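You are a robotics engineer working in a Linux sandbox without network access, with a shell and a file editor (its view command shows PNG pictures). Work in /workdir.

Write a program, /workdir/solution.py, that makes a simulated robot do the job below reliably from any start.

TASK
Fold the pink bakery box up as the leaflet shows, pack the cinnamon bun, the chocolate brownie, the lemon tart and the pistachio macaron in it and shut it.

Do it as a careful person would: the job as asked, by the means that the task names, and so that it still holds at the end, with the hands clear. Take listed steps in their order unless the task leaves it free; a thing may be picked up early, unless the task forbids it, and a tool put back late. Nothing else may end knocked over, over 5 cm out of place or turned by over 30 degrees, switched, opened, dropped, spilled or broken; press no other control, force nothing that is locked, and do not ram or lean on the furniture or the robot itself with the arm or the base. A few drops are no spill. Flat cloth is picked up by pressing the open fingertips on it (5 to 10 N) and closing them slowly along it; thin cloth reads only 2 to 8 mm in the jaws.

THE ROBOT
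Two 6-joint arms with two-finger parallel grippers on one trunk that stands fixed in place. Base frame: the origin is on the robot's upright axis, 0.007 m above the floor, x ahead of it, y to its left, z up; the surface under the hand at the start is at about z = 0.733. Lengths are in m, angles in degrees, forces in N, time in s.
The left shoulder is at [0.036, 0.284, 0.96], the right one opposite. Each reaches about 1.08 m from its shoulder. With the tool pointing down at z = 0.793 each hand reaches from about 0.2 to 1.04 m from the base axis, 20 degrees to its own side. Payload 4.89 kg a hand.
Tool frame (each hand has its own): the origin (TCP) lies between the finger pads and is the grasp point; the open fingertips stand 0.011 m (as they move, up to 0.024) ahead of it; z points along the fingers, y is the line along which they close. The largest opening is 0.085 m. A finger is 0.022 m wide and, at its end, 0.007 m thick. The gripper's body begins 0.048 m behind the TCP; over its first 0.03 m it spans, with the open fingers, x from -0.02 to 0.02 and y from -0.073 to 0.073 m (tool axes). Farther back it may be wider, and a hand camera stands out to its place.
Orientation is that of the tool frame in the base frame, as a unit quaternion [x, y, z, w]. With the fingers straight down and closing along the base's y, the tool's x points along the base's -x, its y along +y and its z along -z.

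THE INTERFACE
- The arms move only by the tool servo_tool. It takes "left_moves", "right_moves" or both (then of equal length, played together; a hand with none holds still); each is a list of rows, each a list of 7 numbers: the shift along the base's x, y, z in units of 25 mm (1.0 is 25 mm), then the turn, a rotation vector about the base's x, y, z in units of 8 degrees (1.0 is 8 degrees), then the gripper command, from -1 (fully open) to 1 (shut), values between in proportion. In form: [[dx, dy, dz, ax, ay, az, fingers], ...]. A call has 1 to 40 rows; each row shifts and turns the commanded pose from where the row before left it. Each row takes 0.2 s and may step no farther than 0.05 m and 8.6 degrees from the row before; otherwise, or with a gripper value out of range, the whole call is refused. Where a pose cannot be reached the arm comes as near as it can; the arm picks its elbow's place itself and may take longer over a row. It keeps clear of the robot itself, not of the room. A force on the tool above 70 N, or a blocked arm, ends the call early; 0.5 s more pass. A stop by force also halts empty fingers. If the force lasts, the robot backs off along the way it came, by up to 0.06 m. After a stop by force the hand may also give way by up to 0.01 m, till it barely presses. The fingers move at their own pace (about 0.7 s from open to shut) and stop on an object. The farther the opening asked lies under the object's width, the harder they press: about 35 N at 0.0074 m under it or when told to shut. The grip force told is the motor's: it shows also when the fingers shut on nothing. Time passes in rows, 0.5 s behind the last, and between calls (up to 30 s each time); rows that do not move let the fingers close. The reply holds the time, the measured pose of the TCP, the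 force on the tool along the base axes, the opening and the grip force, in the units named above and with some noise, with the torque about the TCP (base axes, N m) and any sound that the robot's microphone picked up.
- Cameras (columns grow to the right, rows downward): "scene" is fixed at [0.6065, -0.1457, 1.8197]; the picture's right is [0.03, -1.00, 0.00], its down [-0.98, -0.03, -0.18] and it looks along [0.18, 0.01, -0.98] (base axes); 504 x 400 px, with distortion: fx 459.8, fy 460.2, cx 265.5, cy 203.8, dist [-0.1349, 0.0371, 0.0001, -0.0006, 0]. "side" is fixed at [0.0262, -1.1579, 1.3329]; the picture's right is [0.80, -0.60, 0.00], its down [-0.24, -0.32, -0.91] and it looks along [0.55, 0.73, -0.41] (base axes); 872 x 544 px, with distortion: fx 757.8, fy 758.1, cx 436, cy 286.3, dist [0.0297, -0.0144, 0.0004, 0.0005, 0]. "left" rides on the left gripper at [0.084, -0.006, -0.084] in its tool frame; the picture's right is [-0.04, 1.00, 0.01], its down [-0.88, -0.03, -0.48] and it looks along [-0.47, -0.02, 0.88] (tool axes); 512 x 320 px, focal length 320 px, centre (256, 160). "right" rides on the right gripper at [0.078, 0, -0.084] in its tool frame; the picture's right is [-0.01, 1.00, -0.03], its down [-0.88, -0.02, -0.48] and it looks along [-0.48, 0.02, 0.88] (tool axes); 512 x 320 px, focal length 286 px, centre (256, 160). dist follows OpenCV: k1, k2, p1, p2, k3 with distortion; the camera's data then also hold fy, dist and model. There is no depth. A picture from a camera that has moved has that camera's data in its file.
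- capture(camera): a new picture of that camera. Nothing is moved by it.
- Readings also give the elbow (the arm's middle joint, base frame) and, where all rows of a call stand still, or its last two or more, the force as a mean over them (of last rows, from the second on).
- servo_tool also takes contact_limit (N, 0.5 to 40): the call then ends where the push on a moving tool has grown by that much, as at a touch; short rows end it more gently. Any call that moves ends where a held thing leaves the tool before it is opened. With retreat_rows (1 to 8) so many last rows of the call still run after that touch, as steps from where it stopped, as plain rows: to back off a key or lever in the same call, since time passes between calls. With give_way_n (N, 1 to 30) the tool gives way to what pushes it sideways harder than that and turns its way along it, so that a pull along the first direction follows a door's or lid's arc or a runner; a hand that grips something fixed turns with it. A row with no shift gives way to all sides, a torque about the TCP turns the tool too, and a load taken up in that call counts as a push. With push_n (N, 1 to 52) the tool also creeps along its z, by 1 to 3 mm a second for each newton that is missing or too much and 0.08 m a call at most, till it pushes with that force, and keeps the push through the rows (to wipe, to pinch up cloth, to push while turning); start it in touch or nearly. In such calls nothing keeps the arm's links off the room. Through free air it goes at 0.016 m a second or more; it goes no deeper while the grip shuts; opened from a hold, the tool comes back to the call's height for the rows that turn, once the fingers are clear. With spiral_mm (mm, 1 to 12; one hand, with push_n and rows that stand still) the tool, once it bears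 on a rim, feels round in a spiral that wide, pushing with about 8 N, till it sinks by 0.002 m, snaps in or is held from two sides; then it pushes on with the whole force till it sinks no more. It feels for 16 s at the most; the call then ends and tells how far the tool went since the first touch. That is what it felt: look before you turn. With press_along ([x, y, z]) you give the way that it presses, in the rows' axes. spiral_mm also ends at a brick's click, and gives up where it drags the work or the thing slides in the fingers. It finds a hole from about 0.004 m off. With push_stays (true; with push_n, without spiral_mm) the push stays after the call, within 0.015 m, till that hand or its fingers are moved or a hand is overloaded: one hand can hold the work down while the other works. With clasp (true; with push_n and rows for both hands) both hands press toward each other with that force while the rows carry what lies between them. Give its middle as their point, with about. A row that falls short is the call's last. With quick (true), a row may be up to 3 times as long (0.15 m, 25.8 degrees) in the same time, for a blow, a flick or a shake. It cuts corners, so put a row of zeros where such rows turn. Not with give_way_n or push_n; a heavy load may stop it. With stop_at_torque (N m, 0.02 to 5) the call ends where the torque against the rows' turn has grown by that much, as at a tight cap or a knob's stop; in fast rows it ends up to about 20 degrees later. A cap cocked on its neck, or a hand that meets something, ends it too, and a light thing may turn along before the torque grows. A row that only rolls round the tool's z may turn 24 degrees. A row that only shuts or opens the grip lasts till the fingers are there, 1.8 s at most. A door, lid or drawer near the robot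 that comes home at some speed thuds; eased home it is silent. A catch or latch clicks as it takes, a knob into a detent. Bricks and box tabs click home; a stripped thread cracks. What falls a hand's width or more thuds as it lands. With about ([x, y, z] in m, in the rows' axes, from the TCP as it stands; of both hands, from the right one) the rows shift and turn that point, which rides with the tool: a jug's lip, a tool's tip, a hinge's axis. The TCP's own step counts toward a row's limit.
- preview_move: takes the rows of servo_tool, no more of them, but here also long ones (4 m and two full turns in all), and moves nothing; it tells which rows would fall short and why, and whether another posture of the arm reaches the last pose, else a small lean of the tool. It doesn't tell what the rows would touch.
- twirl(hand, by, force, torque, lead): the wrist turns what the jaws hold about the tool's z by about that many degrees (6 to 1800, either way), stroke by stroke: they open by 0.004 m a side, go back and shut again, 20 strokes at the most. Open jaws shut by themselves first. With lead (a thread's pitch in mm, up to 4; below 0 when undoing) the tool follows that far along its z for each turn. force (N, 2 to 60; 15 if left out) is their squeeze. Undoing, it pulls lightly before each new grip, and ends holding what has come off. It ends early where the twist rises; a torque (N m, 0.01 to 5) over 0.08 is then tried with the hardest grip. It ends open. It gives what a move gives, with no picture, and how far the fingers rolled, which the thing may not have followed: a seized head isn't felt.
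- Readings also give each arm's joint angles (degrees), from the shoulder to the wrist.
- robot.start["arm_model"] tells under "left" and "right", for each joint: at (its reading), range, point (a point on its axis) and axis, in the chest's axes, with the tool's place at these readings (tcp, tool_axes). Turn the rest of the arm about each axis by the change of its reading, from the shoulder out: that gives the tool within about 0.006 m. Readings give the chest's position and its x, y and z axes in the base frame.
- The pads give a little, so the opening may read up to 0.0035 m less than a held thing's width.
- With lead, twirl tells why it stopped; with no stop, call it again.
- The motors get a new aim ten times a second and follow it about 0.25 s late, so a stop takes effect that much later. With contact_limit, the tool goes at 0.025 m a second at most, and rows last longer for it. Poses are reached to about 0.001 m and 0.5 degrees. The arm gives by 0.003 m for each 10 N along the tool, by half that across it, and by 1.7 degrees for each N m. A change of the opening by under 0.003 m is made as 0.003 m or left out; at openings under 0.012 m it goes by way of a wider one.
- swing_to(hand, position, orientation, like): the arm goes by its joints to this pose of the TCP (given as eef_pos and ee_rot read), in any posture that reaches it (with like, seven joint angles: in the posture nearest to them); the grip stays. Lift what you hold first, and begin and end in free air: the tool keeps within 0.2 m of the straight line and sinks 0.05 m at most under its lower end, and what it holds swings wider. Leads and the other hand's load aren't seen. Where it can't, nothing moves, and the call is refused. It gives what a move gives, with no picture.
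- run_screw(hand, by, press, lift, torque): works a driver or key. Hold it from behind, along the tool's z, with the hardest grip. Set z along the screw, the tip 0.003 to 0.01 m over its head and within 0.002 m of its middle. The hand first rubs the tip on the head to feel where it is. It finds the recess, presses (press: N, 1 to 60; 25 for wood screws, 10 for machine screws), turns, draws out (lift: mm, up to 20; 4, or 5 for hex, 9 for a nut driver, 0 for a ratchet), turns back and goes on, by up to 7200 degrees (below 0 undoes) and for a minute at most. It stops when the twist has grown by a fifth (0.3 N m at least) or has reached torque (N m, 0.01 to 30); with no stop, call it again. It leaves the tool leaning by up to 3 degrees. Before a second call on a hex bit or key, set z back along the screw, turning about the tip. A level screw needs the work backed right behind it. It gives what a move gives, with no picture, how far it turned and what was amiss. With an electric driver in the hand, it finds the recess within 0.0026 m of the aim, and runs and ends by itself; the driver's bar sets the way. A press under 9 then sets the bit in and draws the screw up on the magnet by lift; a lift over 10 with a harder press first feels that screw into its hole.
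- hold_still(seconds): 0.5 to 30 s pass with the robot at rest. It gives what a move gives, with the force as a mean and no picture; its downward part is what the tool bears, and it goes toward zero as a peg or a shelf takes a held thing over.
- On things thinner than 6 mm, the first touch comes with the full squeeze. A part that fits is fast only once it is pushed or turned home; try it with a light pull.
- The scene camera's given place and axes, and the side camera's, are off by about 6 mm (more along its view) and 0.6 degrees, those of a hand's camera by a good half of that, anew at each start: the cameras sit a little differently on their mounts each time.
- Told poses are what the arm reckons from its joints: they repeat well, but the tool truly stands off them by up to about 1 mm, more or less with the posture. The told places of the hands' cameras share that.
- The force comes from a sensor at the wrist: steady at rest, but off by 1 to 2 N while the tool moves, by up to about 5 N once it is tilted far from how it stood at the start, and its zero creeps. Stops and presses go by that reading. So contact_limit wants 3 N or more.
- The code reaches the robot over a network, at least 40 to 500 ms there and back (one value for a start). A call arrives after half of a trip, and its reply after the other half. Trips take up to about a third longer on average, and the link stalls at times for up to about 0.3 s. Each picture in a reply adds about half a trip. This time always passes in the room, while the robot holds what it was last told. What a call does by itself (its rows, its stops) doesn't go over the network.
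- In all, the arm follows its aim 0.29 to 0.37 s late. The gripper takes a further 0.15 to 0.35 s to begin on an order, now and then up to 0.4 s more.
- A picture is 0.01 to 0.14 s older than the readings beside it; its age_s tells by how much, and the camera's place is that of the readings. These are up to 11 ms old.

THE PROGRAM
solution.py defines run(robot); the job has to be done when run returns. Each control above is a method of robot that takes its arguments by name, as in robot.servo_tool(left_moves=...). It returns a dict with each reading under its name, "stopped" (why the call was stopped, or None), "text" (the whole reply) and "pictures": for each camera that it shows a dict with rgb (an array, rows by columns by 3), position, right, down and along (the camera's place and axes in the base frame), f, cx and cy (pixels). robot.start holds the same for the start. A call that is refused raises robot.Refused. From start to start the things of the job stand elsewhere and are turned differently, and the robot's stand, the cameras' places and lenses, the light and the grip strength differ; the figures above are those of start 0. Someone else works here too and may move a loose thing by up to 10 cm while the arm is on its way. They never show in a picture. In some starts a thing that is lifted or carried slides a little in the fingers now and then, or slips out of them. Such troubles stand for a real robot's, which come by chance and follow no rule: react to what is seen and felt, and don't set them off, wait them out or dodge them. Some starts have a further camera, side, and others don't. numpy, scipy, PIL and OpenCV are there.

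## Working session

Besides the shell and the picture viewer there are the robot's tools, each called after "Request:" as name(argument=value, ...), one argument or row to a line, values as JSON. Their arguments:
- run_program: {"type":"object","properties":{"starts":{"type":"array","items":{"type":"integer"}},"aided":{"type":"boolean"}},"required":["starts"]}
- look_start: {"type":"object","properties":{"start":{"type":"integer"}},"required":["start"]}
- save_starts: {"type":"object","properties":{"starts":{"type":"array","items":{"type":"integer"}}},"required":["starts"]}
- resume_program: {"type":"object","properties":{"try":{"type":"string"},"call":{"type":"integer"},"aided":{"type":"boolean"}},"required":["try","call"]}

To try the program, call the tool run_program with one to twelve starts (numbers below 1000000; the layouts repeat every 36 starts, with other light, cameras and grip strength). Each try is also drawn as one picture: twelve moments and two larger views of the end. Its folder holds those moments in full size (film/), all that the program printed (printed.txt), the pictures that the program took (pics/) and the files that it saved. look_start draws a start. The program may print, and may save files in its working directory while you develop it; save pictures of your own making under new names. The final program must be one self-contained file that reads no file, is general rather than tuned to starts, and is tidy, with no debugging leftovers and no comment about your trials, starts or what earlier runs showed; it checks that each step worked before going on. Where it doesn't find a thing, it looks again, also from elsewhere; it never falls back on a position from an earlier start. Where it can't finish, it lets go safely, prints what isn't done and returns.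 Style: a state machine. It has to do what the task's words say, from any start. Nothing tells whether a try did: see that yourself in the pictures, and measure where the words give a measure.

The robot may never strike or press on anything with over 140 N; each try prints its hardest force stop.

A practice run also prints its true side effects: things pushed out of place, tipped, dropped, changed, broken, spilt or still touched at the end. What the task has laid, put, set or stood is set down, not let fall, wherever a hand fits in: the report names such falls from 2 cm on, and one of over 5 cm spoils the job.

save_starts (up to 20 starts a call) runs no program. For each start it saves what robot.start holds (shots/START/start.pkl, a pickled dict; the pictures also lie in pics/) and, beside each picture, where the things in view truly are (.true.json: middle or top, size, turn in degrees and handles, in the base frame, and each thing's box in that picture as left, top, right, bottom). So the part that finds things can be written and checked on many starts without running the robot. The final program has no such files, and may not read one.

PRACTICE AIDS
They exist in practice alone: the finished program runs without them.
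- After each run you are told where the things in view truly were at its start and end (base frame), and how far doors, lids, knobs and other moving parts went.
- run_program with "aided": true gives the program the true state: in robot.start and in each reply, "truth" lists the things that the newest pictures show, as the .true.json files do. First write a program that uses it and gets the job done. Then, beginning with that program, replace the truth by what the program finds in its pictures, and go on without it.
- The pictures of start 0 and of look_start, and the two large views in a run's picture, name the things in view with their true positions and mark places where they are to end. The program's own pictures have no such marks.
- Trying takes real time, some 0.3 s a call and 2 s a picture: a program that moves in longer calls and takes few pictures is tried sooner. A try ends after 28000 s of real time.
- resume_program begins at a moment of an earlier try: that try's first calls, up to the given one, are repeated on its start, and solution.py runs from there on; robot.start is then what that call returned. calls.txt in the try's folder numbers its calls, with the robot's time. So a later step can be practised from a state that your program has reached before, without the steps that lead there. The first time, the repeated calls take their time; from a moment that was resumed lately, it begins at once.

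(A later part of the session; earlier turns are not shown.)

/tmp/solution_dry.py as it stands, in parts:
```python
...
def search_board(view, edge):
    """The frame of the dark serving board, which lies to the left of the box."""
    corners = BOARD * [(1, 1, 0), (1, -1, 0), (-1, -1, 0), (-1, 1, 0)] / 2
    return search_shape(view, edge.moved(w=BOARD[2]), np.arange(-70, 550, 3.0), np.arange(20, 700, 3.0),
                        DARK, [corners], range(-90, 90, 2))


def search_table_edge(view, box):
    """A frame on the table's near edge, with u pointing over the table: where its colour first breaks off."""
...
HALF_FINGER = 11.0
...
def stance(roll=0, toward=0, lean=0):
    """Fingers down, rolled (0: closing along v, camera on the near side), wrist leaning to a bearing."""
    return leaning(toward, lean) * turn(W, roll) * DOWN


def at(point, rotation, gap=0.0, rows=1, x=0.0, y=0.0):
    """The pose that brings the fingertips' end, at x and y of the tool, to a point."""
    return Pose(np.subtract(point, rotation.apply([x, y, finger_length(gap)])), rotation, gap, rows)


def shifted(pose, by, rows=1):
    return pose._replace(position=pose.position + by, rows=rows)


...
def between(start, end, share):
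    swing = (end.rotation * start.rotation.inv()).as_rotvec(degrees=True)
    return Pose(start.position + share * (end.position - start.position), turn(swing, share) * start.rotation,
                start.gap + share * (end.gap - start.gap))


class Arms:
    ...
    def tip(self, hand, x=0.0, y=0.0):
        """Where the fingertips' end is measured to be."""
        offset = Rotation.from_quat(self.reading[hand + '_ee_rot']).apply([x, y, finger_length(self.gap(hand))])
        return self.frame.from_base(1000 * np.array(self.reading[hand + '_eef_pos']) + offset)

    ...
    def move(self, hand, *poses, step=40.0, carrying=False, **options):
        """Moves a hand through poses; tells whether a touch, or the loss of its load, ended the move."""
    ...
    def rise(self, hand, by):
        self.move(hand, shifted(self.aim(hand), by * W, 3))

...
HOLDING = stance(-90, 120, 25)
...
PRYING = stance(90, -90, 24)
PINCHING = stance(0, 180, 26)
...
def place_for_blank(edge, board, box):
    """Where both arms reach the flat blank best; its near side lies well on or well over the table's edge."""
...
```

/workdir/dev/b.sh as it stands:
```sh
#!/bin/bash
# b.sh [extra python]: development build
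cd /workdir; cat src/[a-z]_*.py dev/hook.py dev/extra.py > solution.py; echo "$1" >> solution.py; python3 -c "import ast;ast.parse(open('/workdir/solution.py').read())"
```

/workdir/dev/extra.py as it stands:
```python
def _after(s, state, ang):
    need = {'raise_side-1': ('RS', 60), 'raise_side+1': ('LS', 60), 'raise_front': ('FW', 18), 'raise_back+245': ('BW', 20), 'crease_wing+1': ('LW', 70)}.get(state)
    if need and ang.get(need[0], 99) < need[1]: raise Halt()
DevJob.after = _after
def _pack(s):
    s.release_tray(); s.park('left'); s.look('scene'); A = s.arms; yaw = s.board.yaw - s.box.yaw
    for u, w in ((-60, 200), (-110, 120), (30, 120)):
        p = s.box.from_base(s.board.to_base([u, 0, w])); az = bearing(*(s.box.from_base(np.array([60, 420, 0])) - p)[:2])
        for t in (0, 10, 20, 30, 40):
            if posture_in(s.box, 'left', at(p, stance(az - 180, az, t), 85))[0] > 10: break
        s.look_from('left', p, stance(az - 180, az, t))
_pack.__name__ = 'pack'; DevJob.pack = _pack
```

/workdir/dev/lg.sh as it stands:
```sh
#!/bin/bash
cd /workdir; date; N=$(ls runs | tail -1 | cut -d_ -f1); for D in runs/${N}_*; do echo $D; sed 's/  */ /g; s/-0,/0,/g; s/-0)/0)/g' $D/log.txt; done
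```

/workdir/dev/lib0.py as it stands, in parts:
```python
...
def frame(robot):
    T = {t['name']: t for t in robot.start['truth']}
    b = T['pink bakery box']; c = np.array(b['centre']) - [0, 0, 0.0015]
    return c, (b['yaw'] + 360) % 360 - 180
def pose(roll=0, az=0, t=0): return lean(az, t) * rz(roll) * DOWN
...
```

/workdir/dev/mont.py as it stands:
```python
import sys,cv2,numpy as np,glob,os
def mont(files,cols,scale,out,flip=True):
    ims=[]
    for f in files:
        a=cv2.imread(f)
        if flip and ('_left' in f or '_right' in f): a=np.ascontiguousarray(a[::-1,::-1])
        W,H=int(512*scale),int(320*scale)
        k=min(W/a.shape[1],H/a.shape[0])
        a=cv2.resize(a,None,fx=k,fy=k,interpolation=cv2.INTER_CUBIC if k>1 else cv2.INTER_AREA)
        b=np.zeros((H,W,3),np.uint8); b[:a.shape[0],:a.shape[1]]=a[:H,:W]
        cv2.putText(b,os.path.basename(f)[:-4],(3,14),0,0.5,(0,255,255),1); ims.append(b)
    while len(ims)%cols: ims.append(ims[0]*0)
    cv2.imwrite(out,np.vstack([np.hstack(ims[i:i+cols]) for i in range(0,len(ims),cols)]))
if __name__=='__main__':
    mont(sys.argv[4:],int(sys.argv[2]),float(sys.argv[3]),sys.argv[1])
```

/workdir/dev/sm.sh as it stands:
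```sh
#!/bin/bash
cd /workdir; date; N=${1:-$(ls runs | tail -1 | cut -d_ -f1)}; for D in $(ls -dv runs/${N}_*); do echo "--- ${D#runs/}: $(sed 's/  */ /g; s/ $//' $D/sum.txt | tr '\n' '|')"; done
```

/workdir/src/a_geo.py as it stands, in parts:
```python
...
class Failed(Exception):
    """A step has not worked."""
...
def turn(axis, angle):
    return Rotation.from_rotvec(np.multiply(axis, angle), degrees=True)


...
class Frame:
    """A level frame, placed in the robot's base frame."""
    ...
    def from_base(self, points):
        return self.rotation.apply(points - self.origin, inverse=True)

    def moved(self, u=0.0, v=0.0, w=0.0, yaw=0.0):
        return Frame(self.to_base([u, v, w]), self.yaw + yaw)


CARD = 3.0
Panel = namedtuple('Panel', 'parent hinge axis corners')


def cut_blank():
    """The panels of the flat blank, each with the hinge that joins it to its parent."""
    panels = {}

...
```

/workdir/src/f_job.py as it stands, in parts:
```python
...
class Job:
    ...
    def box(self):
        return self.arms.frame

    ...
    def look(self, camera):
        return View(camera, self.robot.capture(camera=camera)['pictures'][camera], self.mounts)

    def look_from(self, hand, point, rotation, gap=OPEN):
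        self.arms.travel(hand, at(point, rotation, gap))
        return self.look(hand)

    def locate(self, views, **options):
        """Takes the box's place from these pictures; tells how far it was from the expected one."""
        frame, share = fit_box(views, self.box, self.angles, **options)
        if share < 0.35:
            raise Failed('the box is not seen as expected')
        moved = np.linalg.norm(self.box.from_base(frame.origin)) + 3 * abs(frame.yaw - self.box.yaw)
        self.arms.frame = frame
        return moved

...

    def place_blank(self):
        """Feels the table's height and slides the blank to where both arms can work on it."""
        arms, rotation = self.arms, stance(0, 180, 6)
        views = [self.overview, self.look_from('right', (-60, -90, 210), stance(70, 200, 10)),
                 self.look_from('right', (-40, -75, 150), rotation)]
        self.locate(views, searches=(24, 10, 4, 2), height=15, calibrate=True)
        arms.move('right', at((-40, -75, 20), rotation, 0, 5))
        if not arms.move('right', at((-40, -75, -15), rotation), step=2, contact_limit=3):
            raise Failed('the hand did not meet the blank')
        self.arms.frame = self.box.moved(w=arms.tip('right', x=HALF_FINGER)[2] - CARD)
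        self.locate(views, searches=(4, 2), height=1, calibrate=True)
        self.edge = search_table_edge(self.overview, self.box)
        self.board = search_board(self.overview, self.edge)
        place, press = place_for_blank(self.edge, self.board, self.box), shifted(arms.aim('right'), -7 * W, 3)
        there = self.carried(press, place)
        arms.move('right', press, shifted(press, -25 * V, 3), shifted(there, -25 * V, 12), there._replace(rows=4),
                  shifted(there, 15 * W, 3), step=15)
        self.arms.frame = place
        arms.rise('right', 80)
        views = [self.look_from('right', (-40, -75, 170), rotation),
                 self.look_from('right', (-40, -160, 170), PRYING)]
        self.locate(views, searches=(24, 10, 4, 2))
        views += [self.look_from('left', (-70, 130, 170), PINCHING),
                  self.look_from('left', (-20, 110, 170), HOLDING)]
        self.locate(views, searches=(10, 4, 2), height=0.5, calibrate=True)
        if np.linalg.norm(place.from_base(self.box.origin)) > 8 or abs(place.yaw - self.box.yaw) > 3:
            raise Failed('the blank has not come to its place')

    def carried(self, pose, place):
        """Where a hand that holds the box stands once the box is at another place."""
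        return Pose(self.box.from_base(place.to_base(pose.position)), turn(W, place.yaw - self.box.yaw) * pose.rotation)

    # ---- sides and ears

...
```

Request:
run_program(
  starts=[24,13],
  aided=true,
)

```text
start 24: the program ran to its end; ended at 44 s after 21 calls; force stops 0; side effects: none; picture: runs/035_start24/film.png
truly, at the start (base frame, m): pink bakery box middle [0.782, -0.394, 0.736], turned 171.0 degrees; cinnamon bun middle [0.796, -0.068, 0.76], turned -71.0 degrees; pink bakery box inside top [0.781, -0.395, 0.737], turned 171.0 degrees; chocolate brownie middle [0.719, -0.12, 0.759], turned 82.0 degrees; lemon tart middle [0.827, -0.127, 0.756], turned 94.0 degrees; pistachio macaron middle [0.929, -0.094, 0.759], turned -114.0 degrees; pink bakery box right back ear middle [0.651, -0.491, 0.736], turned to 0.0 degrees (shut 90.0, open 0.0); pink bakery box right side middle [0.67, -0.375, 0.736], turned to 0.0 degrees (shut 90.0, open 0.0); walnut serving board middle [0.817, -0.103, 0.74], turned -92.0 degrees; pink bakery box right lid wing middle [0.642, -0.609, 0.736], turned to 0.0 degrees (shut 90.0, open 0.0); pink bakery box right front ear middle [0.689, -0.259, 0.736], turned to -0.0 degrees (shut 90.0, open 0.0); pink bakery box back wall middle [0.763, -0.51, 0.736], turned to -0.0 degrees (shut 90.0, open 0.0); pink bakery box lid middle [0.744, -0.622, 0.736], turned to 0.0 degrees (shut 90.0, open 0.0); pink bakery box inner wall middle [0.81, -0.218, 0.736], turned to -0.0 degrees (shut 90.0, open 0.0); pink bakery box front wall middle [0.801, -0.277, 0.736], turned to -0.0 degrees (shut 90.0, open 0.0); pink bakery box wall top middle [0.806, -0.247, 0.736], turned to -0.0 degrees (shut 90.0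, open 0.0)
truly, at the end (base frame, m): pink bakery box middle [0.725, -0.403, 0.736], turned 170.0 degrees; cinnamon bun middle [0.796, -0.068, 0.76], turned -71.0 degrees; pink bakery box inside top [0.725, -0.405, 0.737], turned 170.0 degrees; chocolate brownie middle [0.719, -0.12, 0.759], turned 82.0 degrees; lemon tart middle [0.827, -0.127, 0.756], turned 94.0 degrees; pistachio macaron middle [0.929, -0.094, 0.759], turned -114.0 degrees; pink bakery box front wall middle [0.745, -0.286, 0.736], turned to 0.0 degrees (shut 90.0, open 0.0); pink bakery box wall top middle [0.75, -0.257, 0.736], turned to 0.0 degrees (shut 90.0, open 0.0); pink bakery box inner wall middle [0.755, -0.228, 0.736], turned to 0.0 degrees (shut 90.0, open 0.0); pink bakery box right back ear middle [0.594, -0.5, 0.736], turned to 0.1 degrees (shut 90.0, open 0.0); pink bakery box right lid wing middle [0.585, -0.617, 0.736], turned to 0.0 degrees (shut 90.0, open 0.0); pink bakery box back wall middle [0.706, -0.519, 0.736], turned to -0.0 degrees (shut 90.0, open 0.0); pink bakery box right front ear middle [0.634, -0.268, 0.736], turned to 0.0 degrees (shut 90.0, open 0.0); pink bakery box lid middle [0.687, -0.631, 0.736], turned to 0.0 degrees (shut 90.0, open 0.0); pink bakery box left front ear middle [0.856, -0.306, 0.736], turned to 0.0 degrees (shut 90.0, open 0.0); pink bakery box right side middle [0.614, -0.384, 0.736], turned to 0.0 degrees (shut 90.0, open 0.0)
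truly, parts that move: pink bakery box right back ear turns from 90 (shut) to 0 (open) degrees: 0 at the start, 0 to 0.1 on the way, 0.1 at the end; pink bakery box right side turns from 90 (shut) to 0 (open) degrees: 0 at the start, 0 to 0 on the way, 0 at the end; pink bakery box right lid wing turns from 90 (shut) to 0 (open) degrees: 0 at the start, 0 to 0 on the way, 0 at the end; pink bakery box right front ear turns from 90 (shut) to 0 (open) degrees: -0 at the start, -0 to -0 on the way, 0 at the end; pink bakery box back wall turns from 90 (shut) to 0 (open) degrees: -0 at the start, -0 to -0 on the way, -0 at the end; pink bakery box lid turns from 90 (shut) to 0 (open) degrees: 0 at the start, 0 to 0 on the way, 0 at the end; pink bakery box inner wall turns from 90 (shut) to 0 (open) degrees: -0 at the start, -0 to -0 on the way, 0 at the end; pink bakery box front wall turns from 90 (shut) to 0 (open) degrees: -0 at the start, -0 to -0 on the way, 0 at the end

start 13: the program ran to its end; ended at 40 s after 21 calls; force stops 0; side effects: none; picture: runs/035_start13/film.png
truly, at the start (base frame, m): pink bakery box middle [0.8, -0.003, 0.741], turned -164.0 degrees; cinnamon bun middle [0.725, 0.315, 0.763], turned 109.0 degrees; pink bakery box inside top [0.801, -0.005, 0.742], turned -164.0 degrees; chocolate brownie middle [0.699, 0.246, 0.762], turned 65.0 degrees; lemon tart middle [0.815, 0.265, 0.762], turned -66.0 degrees; pistachio macaron middle [0.872, 0.332, 0.764], turned -106.0 degrees; pink bakery box right back ear middle [0.725, -0.148, 0.741], turned to 0.0 degrees (shut 90.0, open 0.0); pink bakery box right side middle [0.691, -0.035, 0.741], turned to 0.0 degrees (shut 90.0, open 0.0); pink bakery box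 right lid wing middle [0.767, -0.258, 0.741], turned to 0.0 degrees (shut 90.0, open 0.0); pink bakery box back wall middle [0.833, -0.117, 0.741], turned to -0.0 degrees (shut 90.0, open 0.0); pink bakery box right front ear middle [0.659, 0.078, 0.741], turned to -0.0 degrees (shut 90.0, open 0.0); pink bakery box lid middle [0.865, -0.225, 0.741], turned to 0.0 degrees (shut 90.0, open 0.0); pink bakery box front wall middle [0.767, 0.11, 0.741], turned to -0.0 degrees (shut 90.0, open 0.0); walnut serving board middle [0.781, 0.292, 0.745], turned -71.0 degrees; pink bakery box wall top middle [0.758, 0.139, 0.741], turned to -0.0 degrees (shut 90.0, open 0.0); pink bakery box left back ear middle [0.942, -0.084, 0.741], turned to 0.0 degrees (shut 90.0, open 0.0)
truly, at the end (base frame, m): pink bakery box middle [0.755, -0.042, 0.741], turned -165.0 degrees; cinnamon bun middle [0.725, 0.315, 0.763], turned 109.0 degrees; pink bakery box inside top [0.756, -0.044, 0.742], turned -165.0 degrees; chocolate brownie middle [0.699, 0.246, 0.762], turned 65.0 degrees; lemon tart middle [0.815, 0.265, 0.762], turned -66.0 degrees; pistachio macaron middle [0.872, 0.332, 0.764], turned -106.0 degrees; pink bakery box front wall middle [0.724, 0.072, 0.741], turned to -0.0 degrees (shut 90.0, open 0.0); pink bakery box wall top middle [0.716, 0.101, 0.741], turned to 0.0 degrees (shut 90.0, open 0.0); pink bakery box right lid wing middle [0.718, -0.296, 0.741], turned to 0.0 degrees (shut 90.0, open 0.0); pink bakery box inner wall middle [0.708, 0.129, 0.741], turned to 0.0 degrees (shut 90.0, open 0.0); pink bakery box right back ear middle [0.677, -0.186, 0.741], turned to 0.0 degrees (shut 90.0, open 0.0); pink bakery box lid middle [0.816, -0.266, 0.741], turned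 to 0.0 degrees (shut 90.0, open 0.0); pink bakery box back wall middle [0.786, -0.157, 0.741], turned to -0.0 degrees (shut 90.0, open 0.0); pink bakery box right front ear middle [0.615, 0.041, 0.741], turned to 0.0 degrees (shut 90.0, open 0.0); pink bakery box left front ear middle [0.833, 0.101, 0.741], turned to 0.0 degrees (shut 90.0, open 0.0); pink bakery box right side middle [0.646, -0.072, 0.741], turned to 0.0 degrees (shut 90.0, open 0.0)
truly, parts that move: pink bakery box right back ear turns from 90 (shut) to 0 (open) degrees: 0 at the start, 0 to 0 on the way, 0 at the end; pink bakery box right side turns from 90 (shut) to 0 (open) degrees: 0 at the start, 0 to 0 on the way, 0 at the end; pink bakery box right lid wing turns from 90 (shut) to 0 (open) degrees: 0 at the start, 0 to 0 on the way, 0 at the end; pink bakery box back wall turns from 90 (shut) to 0 (open) degrees: -0 at the start, -0 to -0 on the way, -0 at the end; pink bakery box right front ear turns from 90 (shut) to 0 (open) degrees: -0 at the start, -0 to -0 on the way, 0 at the end; pink bakery box lid turns from 90 (shut) to 0 (open) degrees: 0 at the start, 0 to 0 on the way, 0 at the end; pink bakery box front wall turns from 90 (shut) to 0 (open) degrees: -0 at the start, -0 to -0 on the way, -0 at the end; pink bakery box wall top turns from 90 (shut) to 0 (open) degrees: -0 at the start, -0 to -0 on the way, 0 at the end
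```

```bash
/workdir/dev/sm.sh; grep -h locate /workdir/runs/035*/log.txt
```

```text
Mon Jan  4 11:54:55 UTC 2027
--- 035_start13: find_blank#0 [2,1,5 0 0]| FAILED the blank has not come to its place|place_blank#5 [1,-1,1 0 0]|
--- 035_start24: find_blank#0 [2,-1,16 0 0]| FAILED the blank has not come to its place|place_blank#5 [0,-1,0 0 0]|
   locate 8.0 share 1.00 [2,1,5 0 0]
   locate 4.5 share 0.86 [0,-2,5 -1 0] s(-0.1,-1.0,0.4,-0.1,0.2,0.3) r(-4.9,-0.6,-0.2,0.1,-0.2,-0.1)
   locate 1.2 share 0.86 [1,-2,1 -1 0] s(0.5,-1.2,3.5,-0.1,0.1,0.3) r(-4.7,-2.3,3.0,0.1,-0.2,-0.1)
   locate 34.1 share 0.62 [0,-2,1 -1 0]
   locate 2.6 share 0.83 [1,-1,1 0 0] s(0.5,-1.2,3.5,-0.1,0.1,0.3) l(0.9,-1.9,-0.1,-0.2,-0.3,-0.1) r(-2.7,-1.7,0.3,0.1,-0.3,-0.4)
   locate 20.7 share 0.98 [2,-1,16 0 0]
   locate 17.0 share 0.85 [1,-2,0 0 0] s(3.7,-1.0,13.6,-0.3,-0.2,0.3) r(-0.3,1.2,-3.1,-0.1,0.1,0.0)
   locate 0.8 share 0.86 [1,-2,0 0 0] s(3.4,-1.1,13.2,-0.3,-0.2,0.3) r(-1.3,1.4,-3.6,-0.1,0.2,0.1)
   locate 27.1 share 0.77 [1,-2,0 -1 0]
   locate 2.7 share 0.80 [0,-1,0 0 0] s(3.4,-1.1,13.2,-0.3,-0.2,0.3) l(0.1,1.5,11.2,0.2,0.4,0.2) r(-0.2,0.6,-5.4,-0.1,0.2,-0.3)
```

```bash
cd /workdir; sed 's/  */ /g' runs/035_start24/log.txt | grep -v locate | sed -n '7,30p'; sed 's/  */ /g' runs/035_start13/log.txt | grep -v locate | sed -n '12,16p';  python3 dev/mont.py v/a.png 4 0.9 runs/035_start24/pics/0{05,07,09,15,17,19,21}*.png runs/035_start13/pics/019*.png
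```

```text
find_blank#0 [2,-1,16 0 0] 
== place_blank
#6 12s R(-60,-89,210) F(-1,0,1) g85/0 [2,-1,16 0 0] 
#7 12s right 
#8 16s R(-40,-75,150) F(0,0,1) g85/0 
#9 16s right 
#10 18s R(-40,-74,20) F(0,0,1) g0/33 [1,-2,0 0 0] 
#11 21s R(-39,-74,4) F(1,0,2) g0/31 STOP 
#12 28s R(-121,-98,12) F(0,0,0) g0/33 [-54,-20,0 -1 0] 
#13 29s R(-40,-74,92) F(0,0,0) g0/33 [27,5,0 0 0] 
#14 31s R(-41,-75,170) F(0,0,0) g85/0 
#15 31s right 
#16 34s R(-40,-160,170) F(-1,1,1) g85/0 
#17 34s right 
#18 40s L(-71,131,170) F(-1,0,0) g85/0 [1,-2,0 -1 0] 
#19 40s left 
#20 44s L(-20,111,170) F(0,0,0) g85/0 
#21 44s left 
 FAILED the blank has not come to its place
place_blank#5 [0,-1,0 0 0] 
#9 16s right 
#10 18s R(-42,-74,20) F(0,0,0) g0/34 [0,-2,5 -1 0] 
#11 20s R(-42,-74,9) F(0,0,0) g0/33 STOP 
#12 26s R(-121,-113,13) F(0,1,0) g0/34 [-54,-26,1 -2 0] 
#13 28s R(-41,-74,93) F(0,1,0) g0/34 [22,16,1 1 0] [ WARN:0@0.009] global loadsave.cpp:275 findDecoder imread_('runs/035_start24/pics/005*.png'): can't open/read file: check file path/integrity
Traceback (most recent call last):
  File "/workdir/dev/mont.py", line 15, in <module>
    mont(sys.argv[4:],int(sys.argv[2]),float(sys.argv[3]),sys.argv[1])
    ~~~~^^^^^^^^^^^^^^^^^^^^^^^^^^^^^^^^^^^^^^^^^^^^^^^^^^^^^^^^^^^^^^
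  File "/workdir/dev/mont.py", line 8, in mont
    k=min(W/a.shape[1],H/a.shape[0])
            ^^^^^^^
AttributeError: 'NoneType' object has no attribute 'shape'
```

View /workdir/v/a.png

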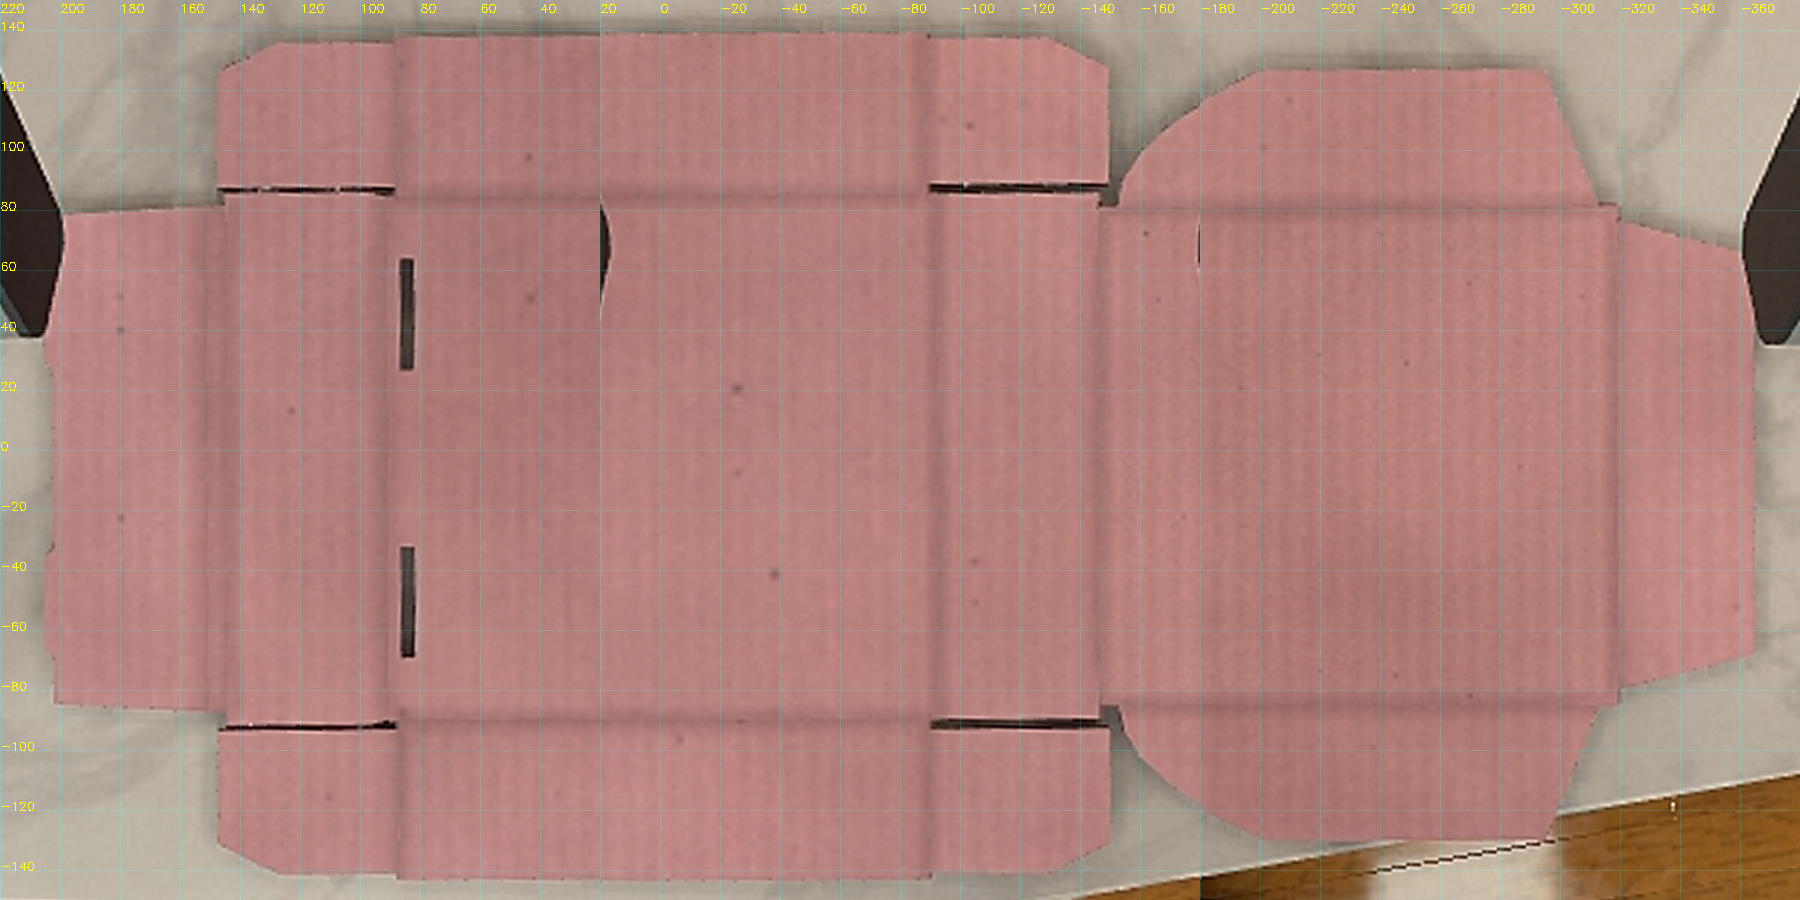

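```bash
cd /workdir; sed -i 's/\[6\] \* 3 + \[0.6\] \* 3 if c == .scene. else \[3\] \* 3 + \[0.3\] \* 3 for c in cameras/np.array([3, 3, 6, 0.35, 0.35, 0.35]) * (1 if c in HANDS else 2) for c in cameras/' src/b_see.py; ls runs/035_start24/pics | grep png | tr '\n' ' '; dev/b.sh "
RESUME=('035_start24',5); UNTIL='raise_side-1'
_mv=Arms.move
def mv(s,hand,*poses,step=40,**k):
    if step!=15: return _mv(s,hand,*poses,step=step,**k)
    T=s.track(hand,poses,step)
    for i in range(1,len(T),2):
        _mv(s,hand,*[Pose(s.frame.from_base(p.position),s.frame.rotation.inv()*p.rotation) for p in T[i:i+2]])
    raise Halt()
Arms.move=mv"
```

```text
000_left.png 000_right.png 000_scene.png 000_side.png 006_scene.png 008_right.png 011_right.png 019_right.png 022_right.png 025_left.png 027_left.png 
```

Request:
resume_program(
  try="035_start24",
  call=5,
  aided=true,
)

```text
start 24: the program ran to its end; ended at 38 s after 19 calls; force stops 0; side effects: none; picture: runs/036_start24/film.png
truly, at the start (base frame, m): pink bakery box middle [0.782, -0.394, 0.736], turned 171.0 degrees; cinnamon bun middle [0.796, -0.068, 0.76], turned -71.0 degrees; pink bakery box inside top [0.781, -0.395, 0.737], turned 171.0 degrees; chocolate brownie middle [0.719, -0.12, 0.759], turned 82.0 degrees; lemon tart middle [0.827, -0.127, 0.756], turned 94.0 degrees; pistachio macaron middle [0.929, -0.094, 0.759], turned -114.0 degrees; pink bakery box right back ear middle [0.651, -0.491, 0.736], turned to 0.0 degrees (shut 90.0, open 0.0); pink bakery box right side middle [0.67, -0.375, 0.736], turned to 0.0 degrees (shut 90.0, open 0.0); walnut serving board middle [0.817, -0.103, 0.74], turned -92.0 degrees; pink bakery box right lid wing middle [0.642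, -0.609, 0.736], turned to 0.0 degrees (shut 90.0, open 0.0); pink bakery box right front ear middle [0.689, -0.259, 0.736], turned to -0.0 degrees (shut 90.0, open 0.0); pink bakery box back wall middle [0.763, -0.51, 0.736], turned to -0.0 degrees (shut 90.0, open 0.0); pink bakery box lid middle [0.744, -0.622, 0.736], turned to 0.0 degrees (shut 90.0, open 0.0); pink bakery box inner wall middle [0.81, -0.218, 0.736], turned to -0.0 degrees (shut 90.0, open 0.0); pink bakery box front wall middle [0.801, -0.277, 0.736], turned to -0.0 degrees (shut 90.0, open 0.0); pink bakery box wall top middle [0.806, -0.247, 0.736], turned to -0.0 degrees (shut 90.0, open 0.0)
truly, at the end (base frame, m): pink bakery box middle [0.728, -0.402, 0.736], turned 170.0 degrees; cinnamon bun middle [0.796, -0.068, 0.76], turned -71.0 degrees; pink bakery box inside top [0.727, -0.404, 0.737], turned 170.0 degrees; chocolate brownie middle [0.719, -0.12, 0.759], turned 82.0 degrees; lemon tart middle [0.827, -0.127, 0.756], turned 94.0 degrees; pistachio macaron middle [0.929, -0.094, 0.759], turned -114.0 degrees; pink bakery box right back ear middle [0.596, -0.499, 0.736], turned to 0.1 degrees (shut 90.0, open 0.0); pink bakery box back wall middle [0.708, -0.519, 0.736], turned to -0.0 degrees (shut 90.0, open 0.0); pink bakery box right side middle [0.616, -0.383, 0.736], turned to 0.0 degrees (shut 90.0, open 0.0); pink bakery box right lid wing middle [0.587, -0.616, 0.736], turned to 0.0 degrees (shut 90.0, open 0.0); pink bakery box lid middle [0.689, -0.63, 0.736], turned to 0.0 degrees (shut 90.0, open 0.0); pink bakery box left back ear middle [0.819, -0.537, 0.736], turned to 0.0 degrees (shut 90.0, open 0.0); pink bakery box left side middle [0.839, -0.421, 0.736],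 turned to 0.0 degrees (shut 90.0, open 0.0); pink bakery box right front ear middle [0.636, -0.267, 0.736], turned to -0.0 degrees (shut 90.0, open 0.0); pink bakery box front wall middle [0.747, -0.285, 0.736], turned to 0.0 degrees (shut 90.0, open 0.0); pink bakery box left lid wing middle [0.789, -0.651, 0.736], turned to 0.0 degrees (shut 90.0, open 0.0)
truly, parts that move: pink bakery box right back ear turns from 90 (shut) to 0 (open) degrees: 0 at the start, 0 to 0.1 on the way, 0.1 at the end; pink bakery box right side turns from 90 (shut) to 0 (open) degrees: 0 at the start, 0 to 0 on the way, 0 at the end; pink bakery box right lid wing turns from 90 (shut) to 0 (open) degrees: 0 at the start, 0 to 0 on the way, 0 at the end; pink bakery box right front ear turns from 90 (shut) to 0 (open) degrees: -0 at the start, -0 to -0 on the way, -0 at the end; pink bakery box back wall turns from 90 (shut) to 0 (open) degrees: -0 at the start, -0 to -0 on the way, -0 at the end; pink bakery box lid turns from 90 (shut) to 0 (open) degrees: 0 at the start, 0 to 0 on the way, 0 at the end; pink bakery box inner wall turns from 90 (shut) to 0 (open) degrees: -0 at the start, -0 to -0 on the way, -0 at the end; pink bakery box front wall turns from 90 (shut) to 0 (open) degrees: -0 at the start, -0 to -0 on the way, 0 at the end
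```

```bash
/workdir/dev/lg.sh
```

```text
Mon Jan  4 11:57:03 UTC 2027
runs/036_start24
== place_blank
#6 11s R(-60,-89,210) F(-1,0,0) g85/0 
#7 11s right 
#8 15s R(-40,-74,150) F(0,0,1) g85/0 
#9 15s right 
 locate 17.8 share 0.84 [1,-2,-1 0 0] s(2.5,-1.4,15.5,-0.3,-0.1,0.3) r(-0.4,0.9,-2.3,-0.1,0.2,0.0)
#10 17s R(-40,-74,20) F(0,1,1) g0/33 [1,-2,-1 0 0] 
#11 20s R(-40,-74,3) F(0,1,1) g0/31 STOP 
 locate 1.4 share 0.86 [0,-2,0 0 0] s(2.6,-1.1,14.4,-0.3,-0.1,0.1) r(0.4,1.5,-3.3,0.0,0.1,0.0)
#12 22s R(-40,-75,4) F(-2,0,11) g0/31 [0,-2,0 0 0] 
#13 24s R(-39,-80,4) F(0,7,14) g0/31 [1,-5,0 0 0] 
#14 25s R(-39,-97,4) F(-1,7,14) g0/31 [1,-17,0 0 0] 
#15 26s R(-50,-103,4) F(6,3,12) g0/31 [-7,-21,0 0 0] 
#16 28s R(-63,-107,4) F(6,3,13) g0/31 [-16,-23,0 0 0] 
#17 29s R(-77,-111,4) F(7,2,13) g0/31 [-25,-27,0 0 0] 
#18 30s R(-91,-115,4) F(6,2,13) g0/30 [-34,-29,0 0 0] 
#19 32s R(-104,-120,4) F(6,3,13) g0/31 [-43,-33,0 0 0] 
#20 33s R(-118,-124,4) F(7,2,13) g0/31 [-53,-35,0 0 0] 
#21 34s R(-120,-115,4) F(-1,-8,15) g0/31 [-53,-29,0 0 0] 
#22 36s R(-120,-102,3) F(-1,-7,14) g0/30 [-52,-20,0 -1 0] 
#23 37s R(-122,-99,7) F(0,0,1) g0/33 [-52,-19,0 -1 0] 
#24 38s R(-122,-100,12) F(0,1,0) g0/33 
place_blank#5 [-52,-19,0 -1 0] 
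```

```bash
cd /workdir/src; python3 - <<'E'
s=open('f_job.py').read()
a=s.index("    def place_blank"); b=s.index("    def carried")
s=s[:a]+'''    def place_blank(self):
        """Feels the table's height and slides the blank to where both arms can work on it."""
        arms, rotation = self.arms, stance(0, 180, 6)
        views = [self.overview, self.look_from('right', (-60, -90, 210), stance(70, 200, 10)),
                 self.look_from('right', (-20, -70, 150), rotation)]
        self.locate(views, searches=(24, 10, 4, 2), height=15, calibrate=True)
        arms.move('right', at((-20, -70, 20), rotation, 0, 5))
        if not arms.move('right', at((-20, -70, -15), rotation), step=2, contact_limit=3):
            raise Failed('the hand did not meet the blank')
        arms.frame = self.box.moved(w=arms.tip('right', x=HALF_FINGER)[2] - CARD)
        self.locate(views, searches=(4, 2), height=1, calibrate=True)
        self.edge = search_table_edge(self.overview, self.box)
        self.board = search_board(self.overview, self.edge)
        place, press = place_for_blank(self.edge, self.board, self.box), at((-20, -70, -5), rotation, rows=4)
        for _ in range(7):
            if self.box.distance(place) < 7:
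                break
            there = self.carried(press, place)
            arms.move('right', shifted(press, 20 * W, 2), press)
            arms.move('right', shifted(between(press, there, 0.3), -min(self.box.distance(place) / 4, 20) * V),
                      there, step=3)
            arms.rise('right', 25)
            arms.frame = self.box.toward(place, 0.75)
            self.locate([self.look('scene')], searches=(20, 10, 4, 2))
        arms.rise('right', 80)
        views = [self.look_from('right', (-40, -75, 170), rotation), self.look_from('right', (-40, -160, 170), PRYING),
                 self.look_from('left', (-70, 130, 170), PINCHING), self.look_from('left', (-20, 110, 170), HOLDING),
                 self.look('scene')]
        self.locate(views, searches=(14, 8, 4, 2), height=0.5, calibrate=True)
        if self.box.distance(place) > 16:
            raise Failed('the blank has not come to its place')

'''+s[b:]
s=s.replace("turn(W, place.yaw - self.box.yaw) * pose.rotation)","turn(W, place.yaw - self.box.yaw) * pose.rotation,\n                    pose.gap)")
s=s.replace('''        moved = np.linalg.norm(self.box.from_base(frame.origin)) + 3 * abs(frame.yaw - self.box.yaw)
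        self.arms.frame = frame
''','''        moved, self.arms.frame = self.box.distance(frame), frame
''')
open('f_job.py','w').write(s)
s=open('a_geo.py').read()
s=s.replace('''self.yaw + yaw)

''','''self.yaw + yaw)

    def toward(self, other, share):
        return Frame(self.origin + share * (other.origin - self.origin), self.yaw + share * (other.yaw - self.yaw))

    def distance(self, other):
        """About how far the ends of the blank move between two places."""
        return np.hypot(np.linalg.norm(other.origin - self.origin), 4 * (other.yaw - self.yaw))

''',1)
open('a_geo.py','w').write(s)
E
cd ..; dev/b.sh
```

```text
(no output)
```

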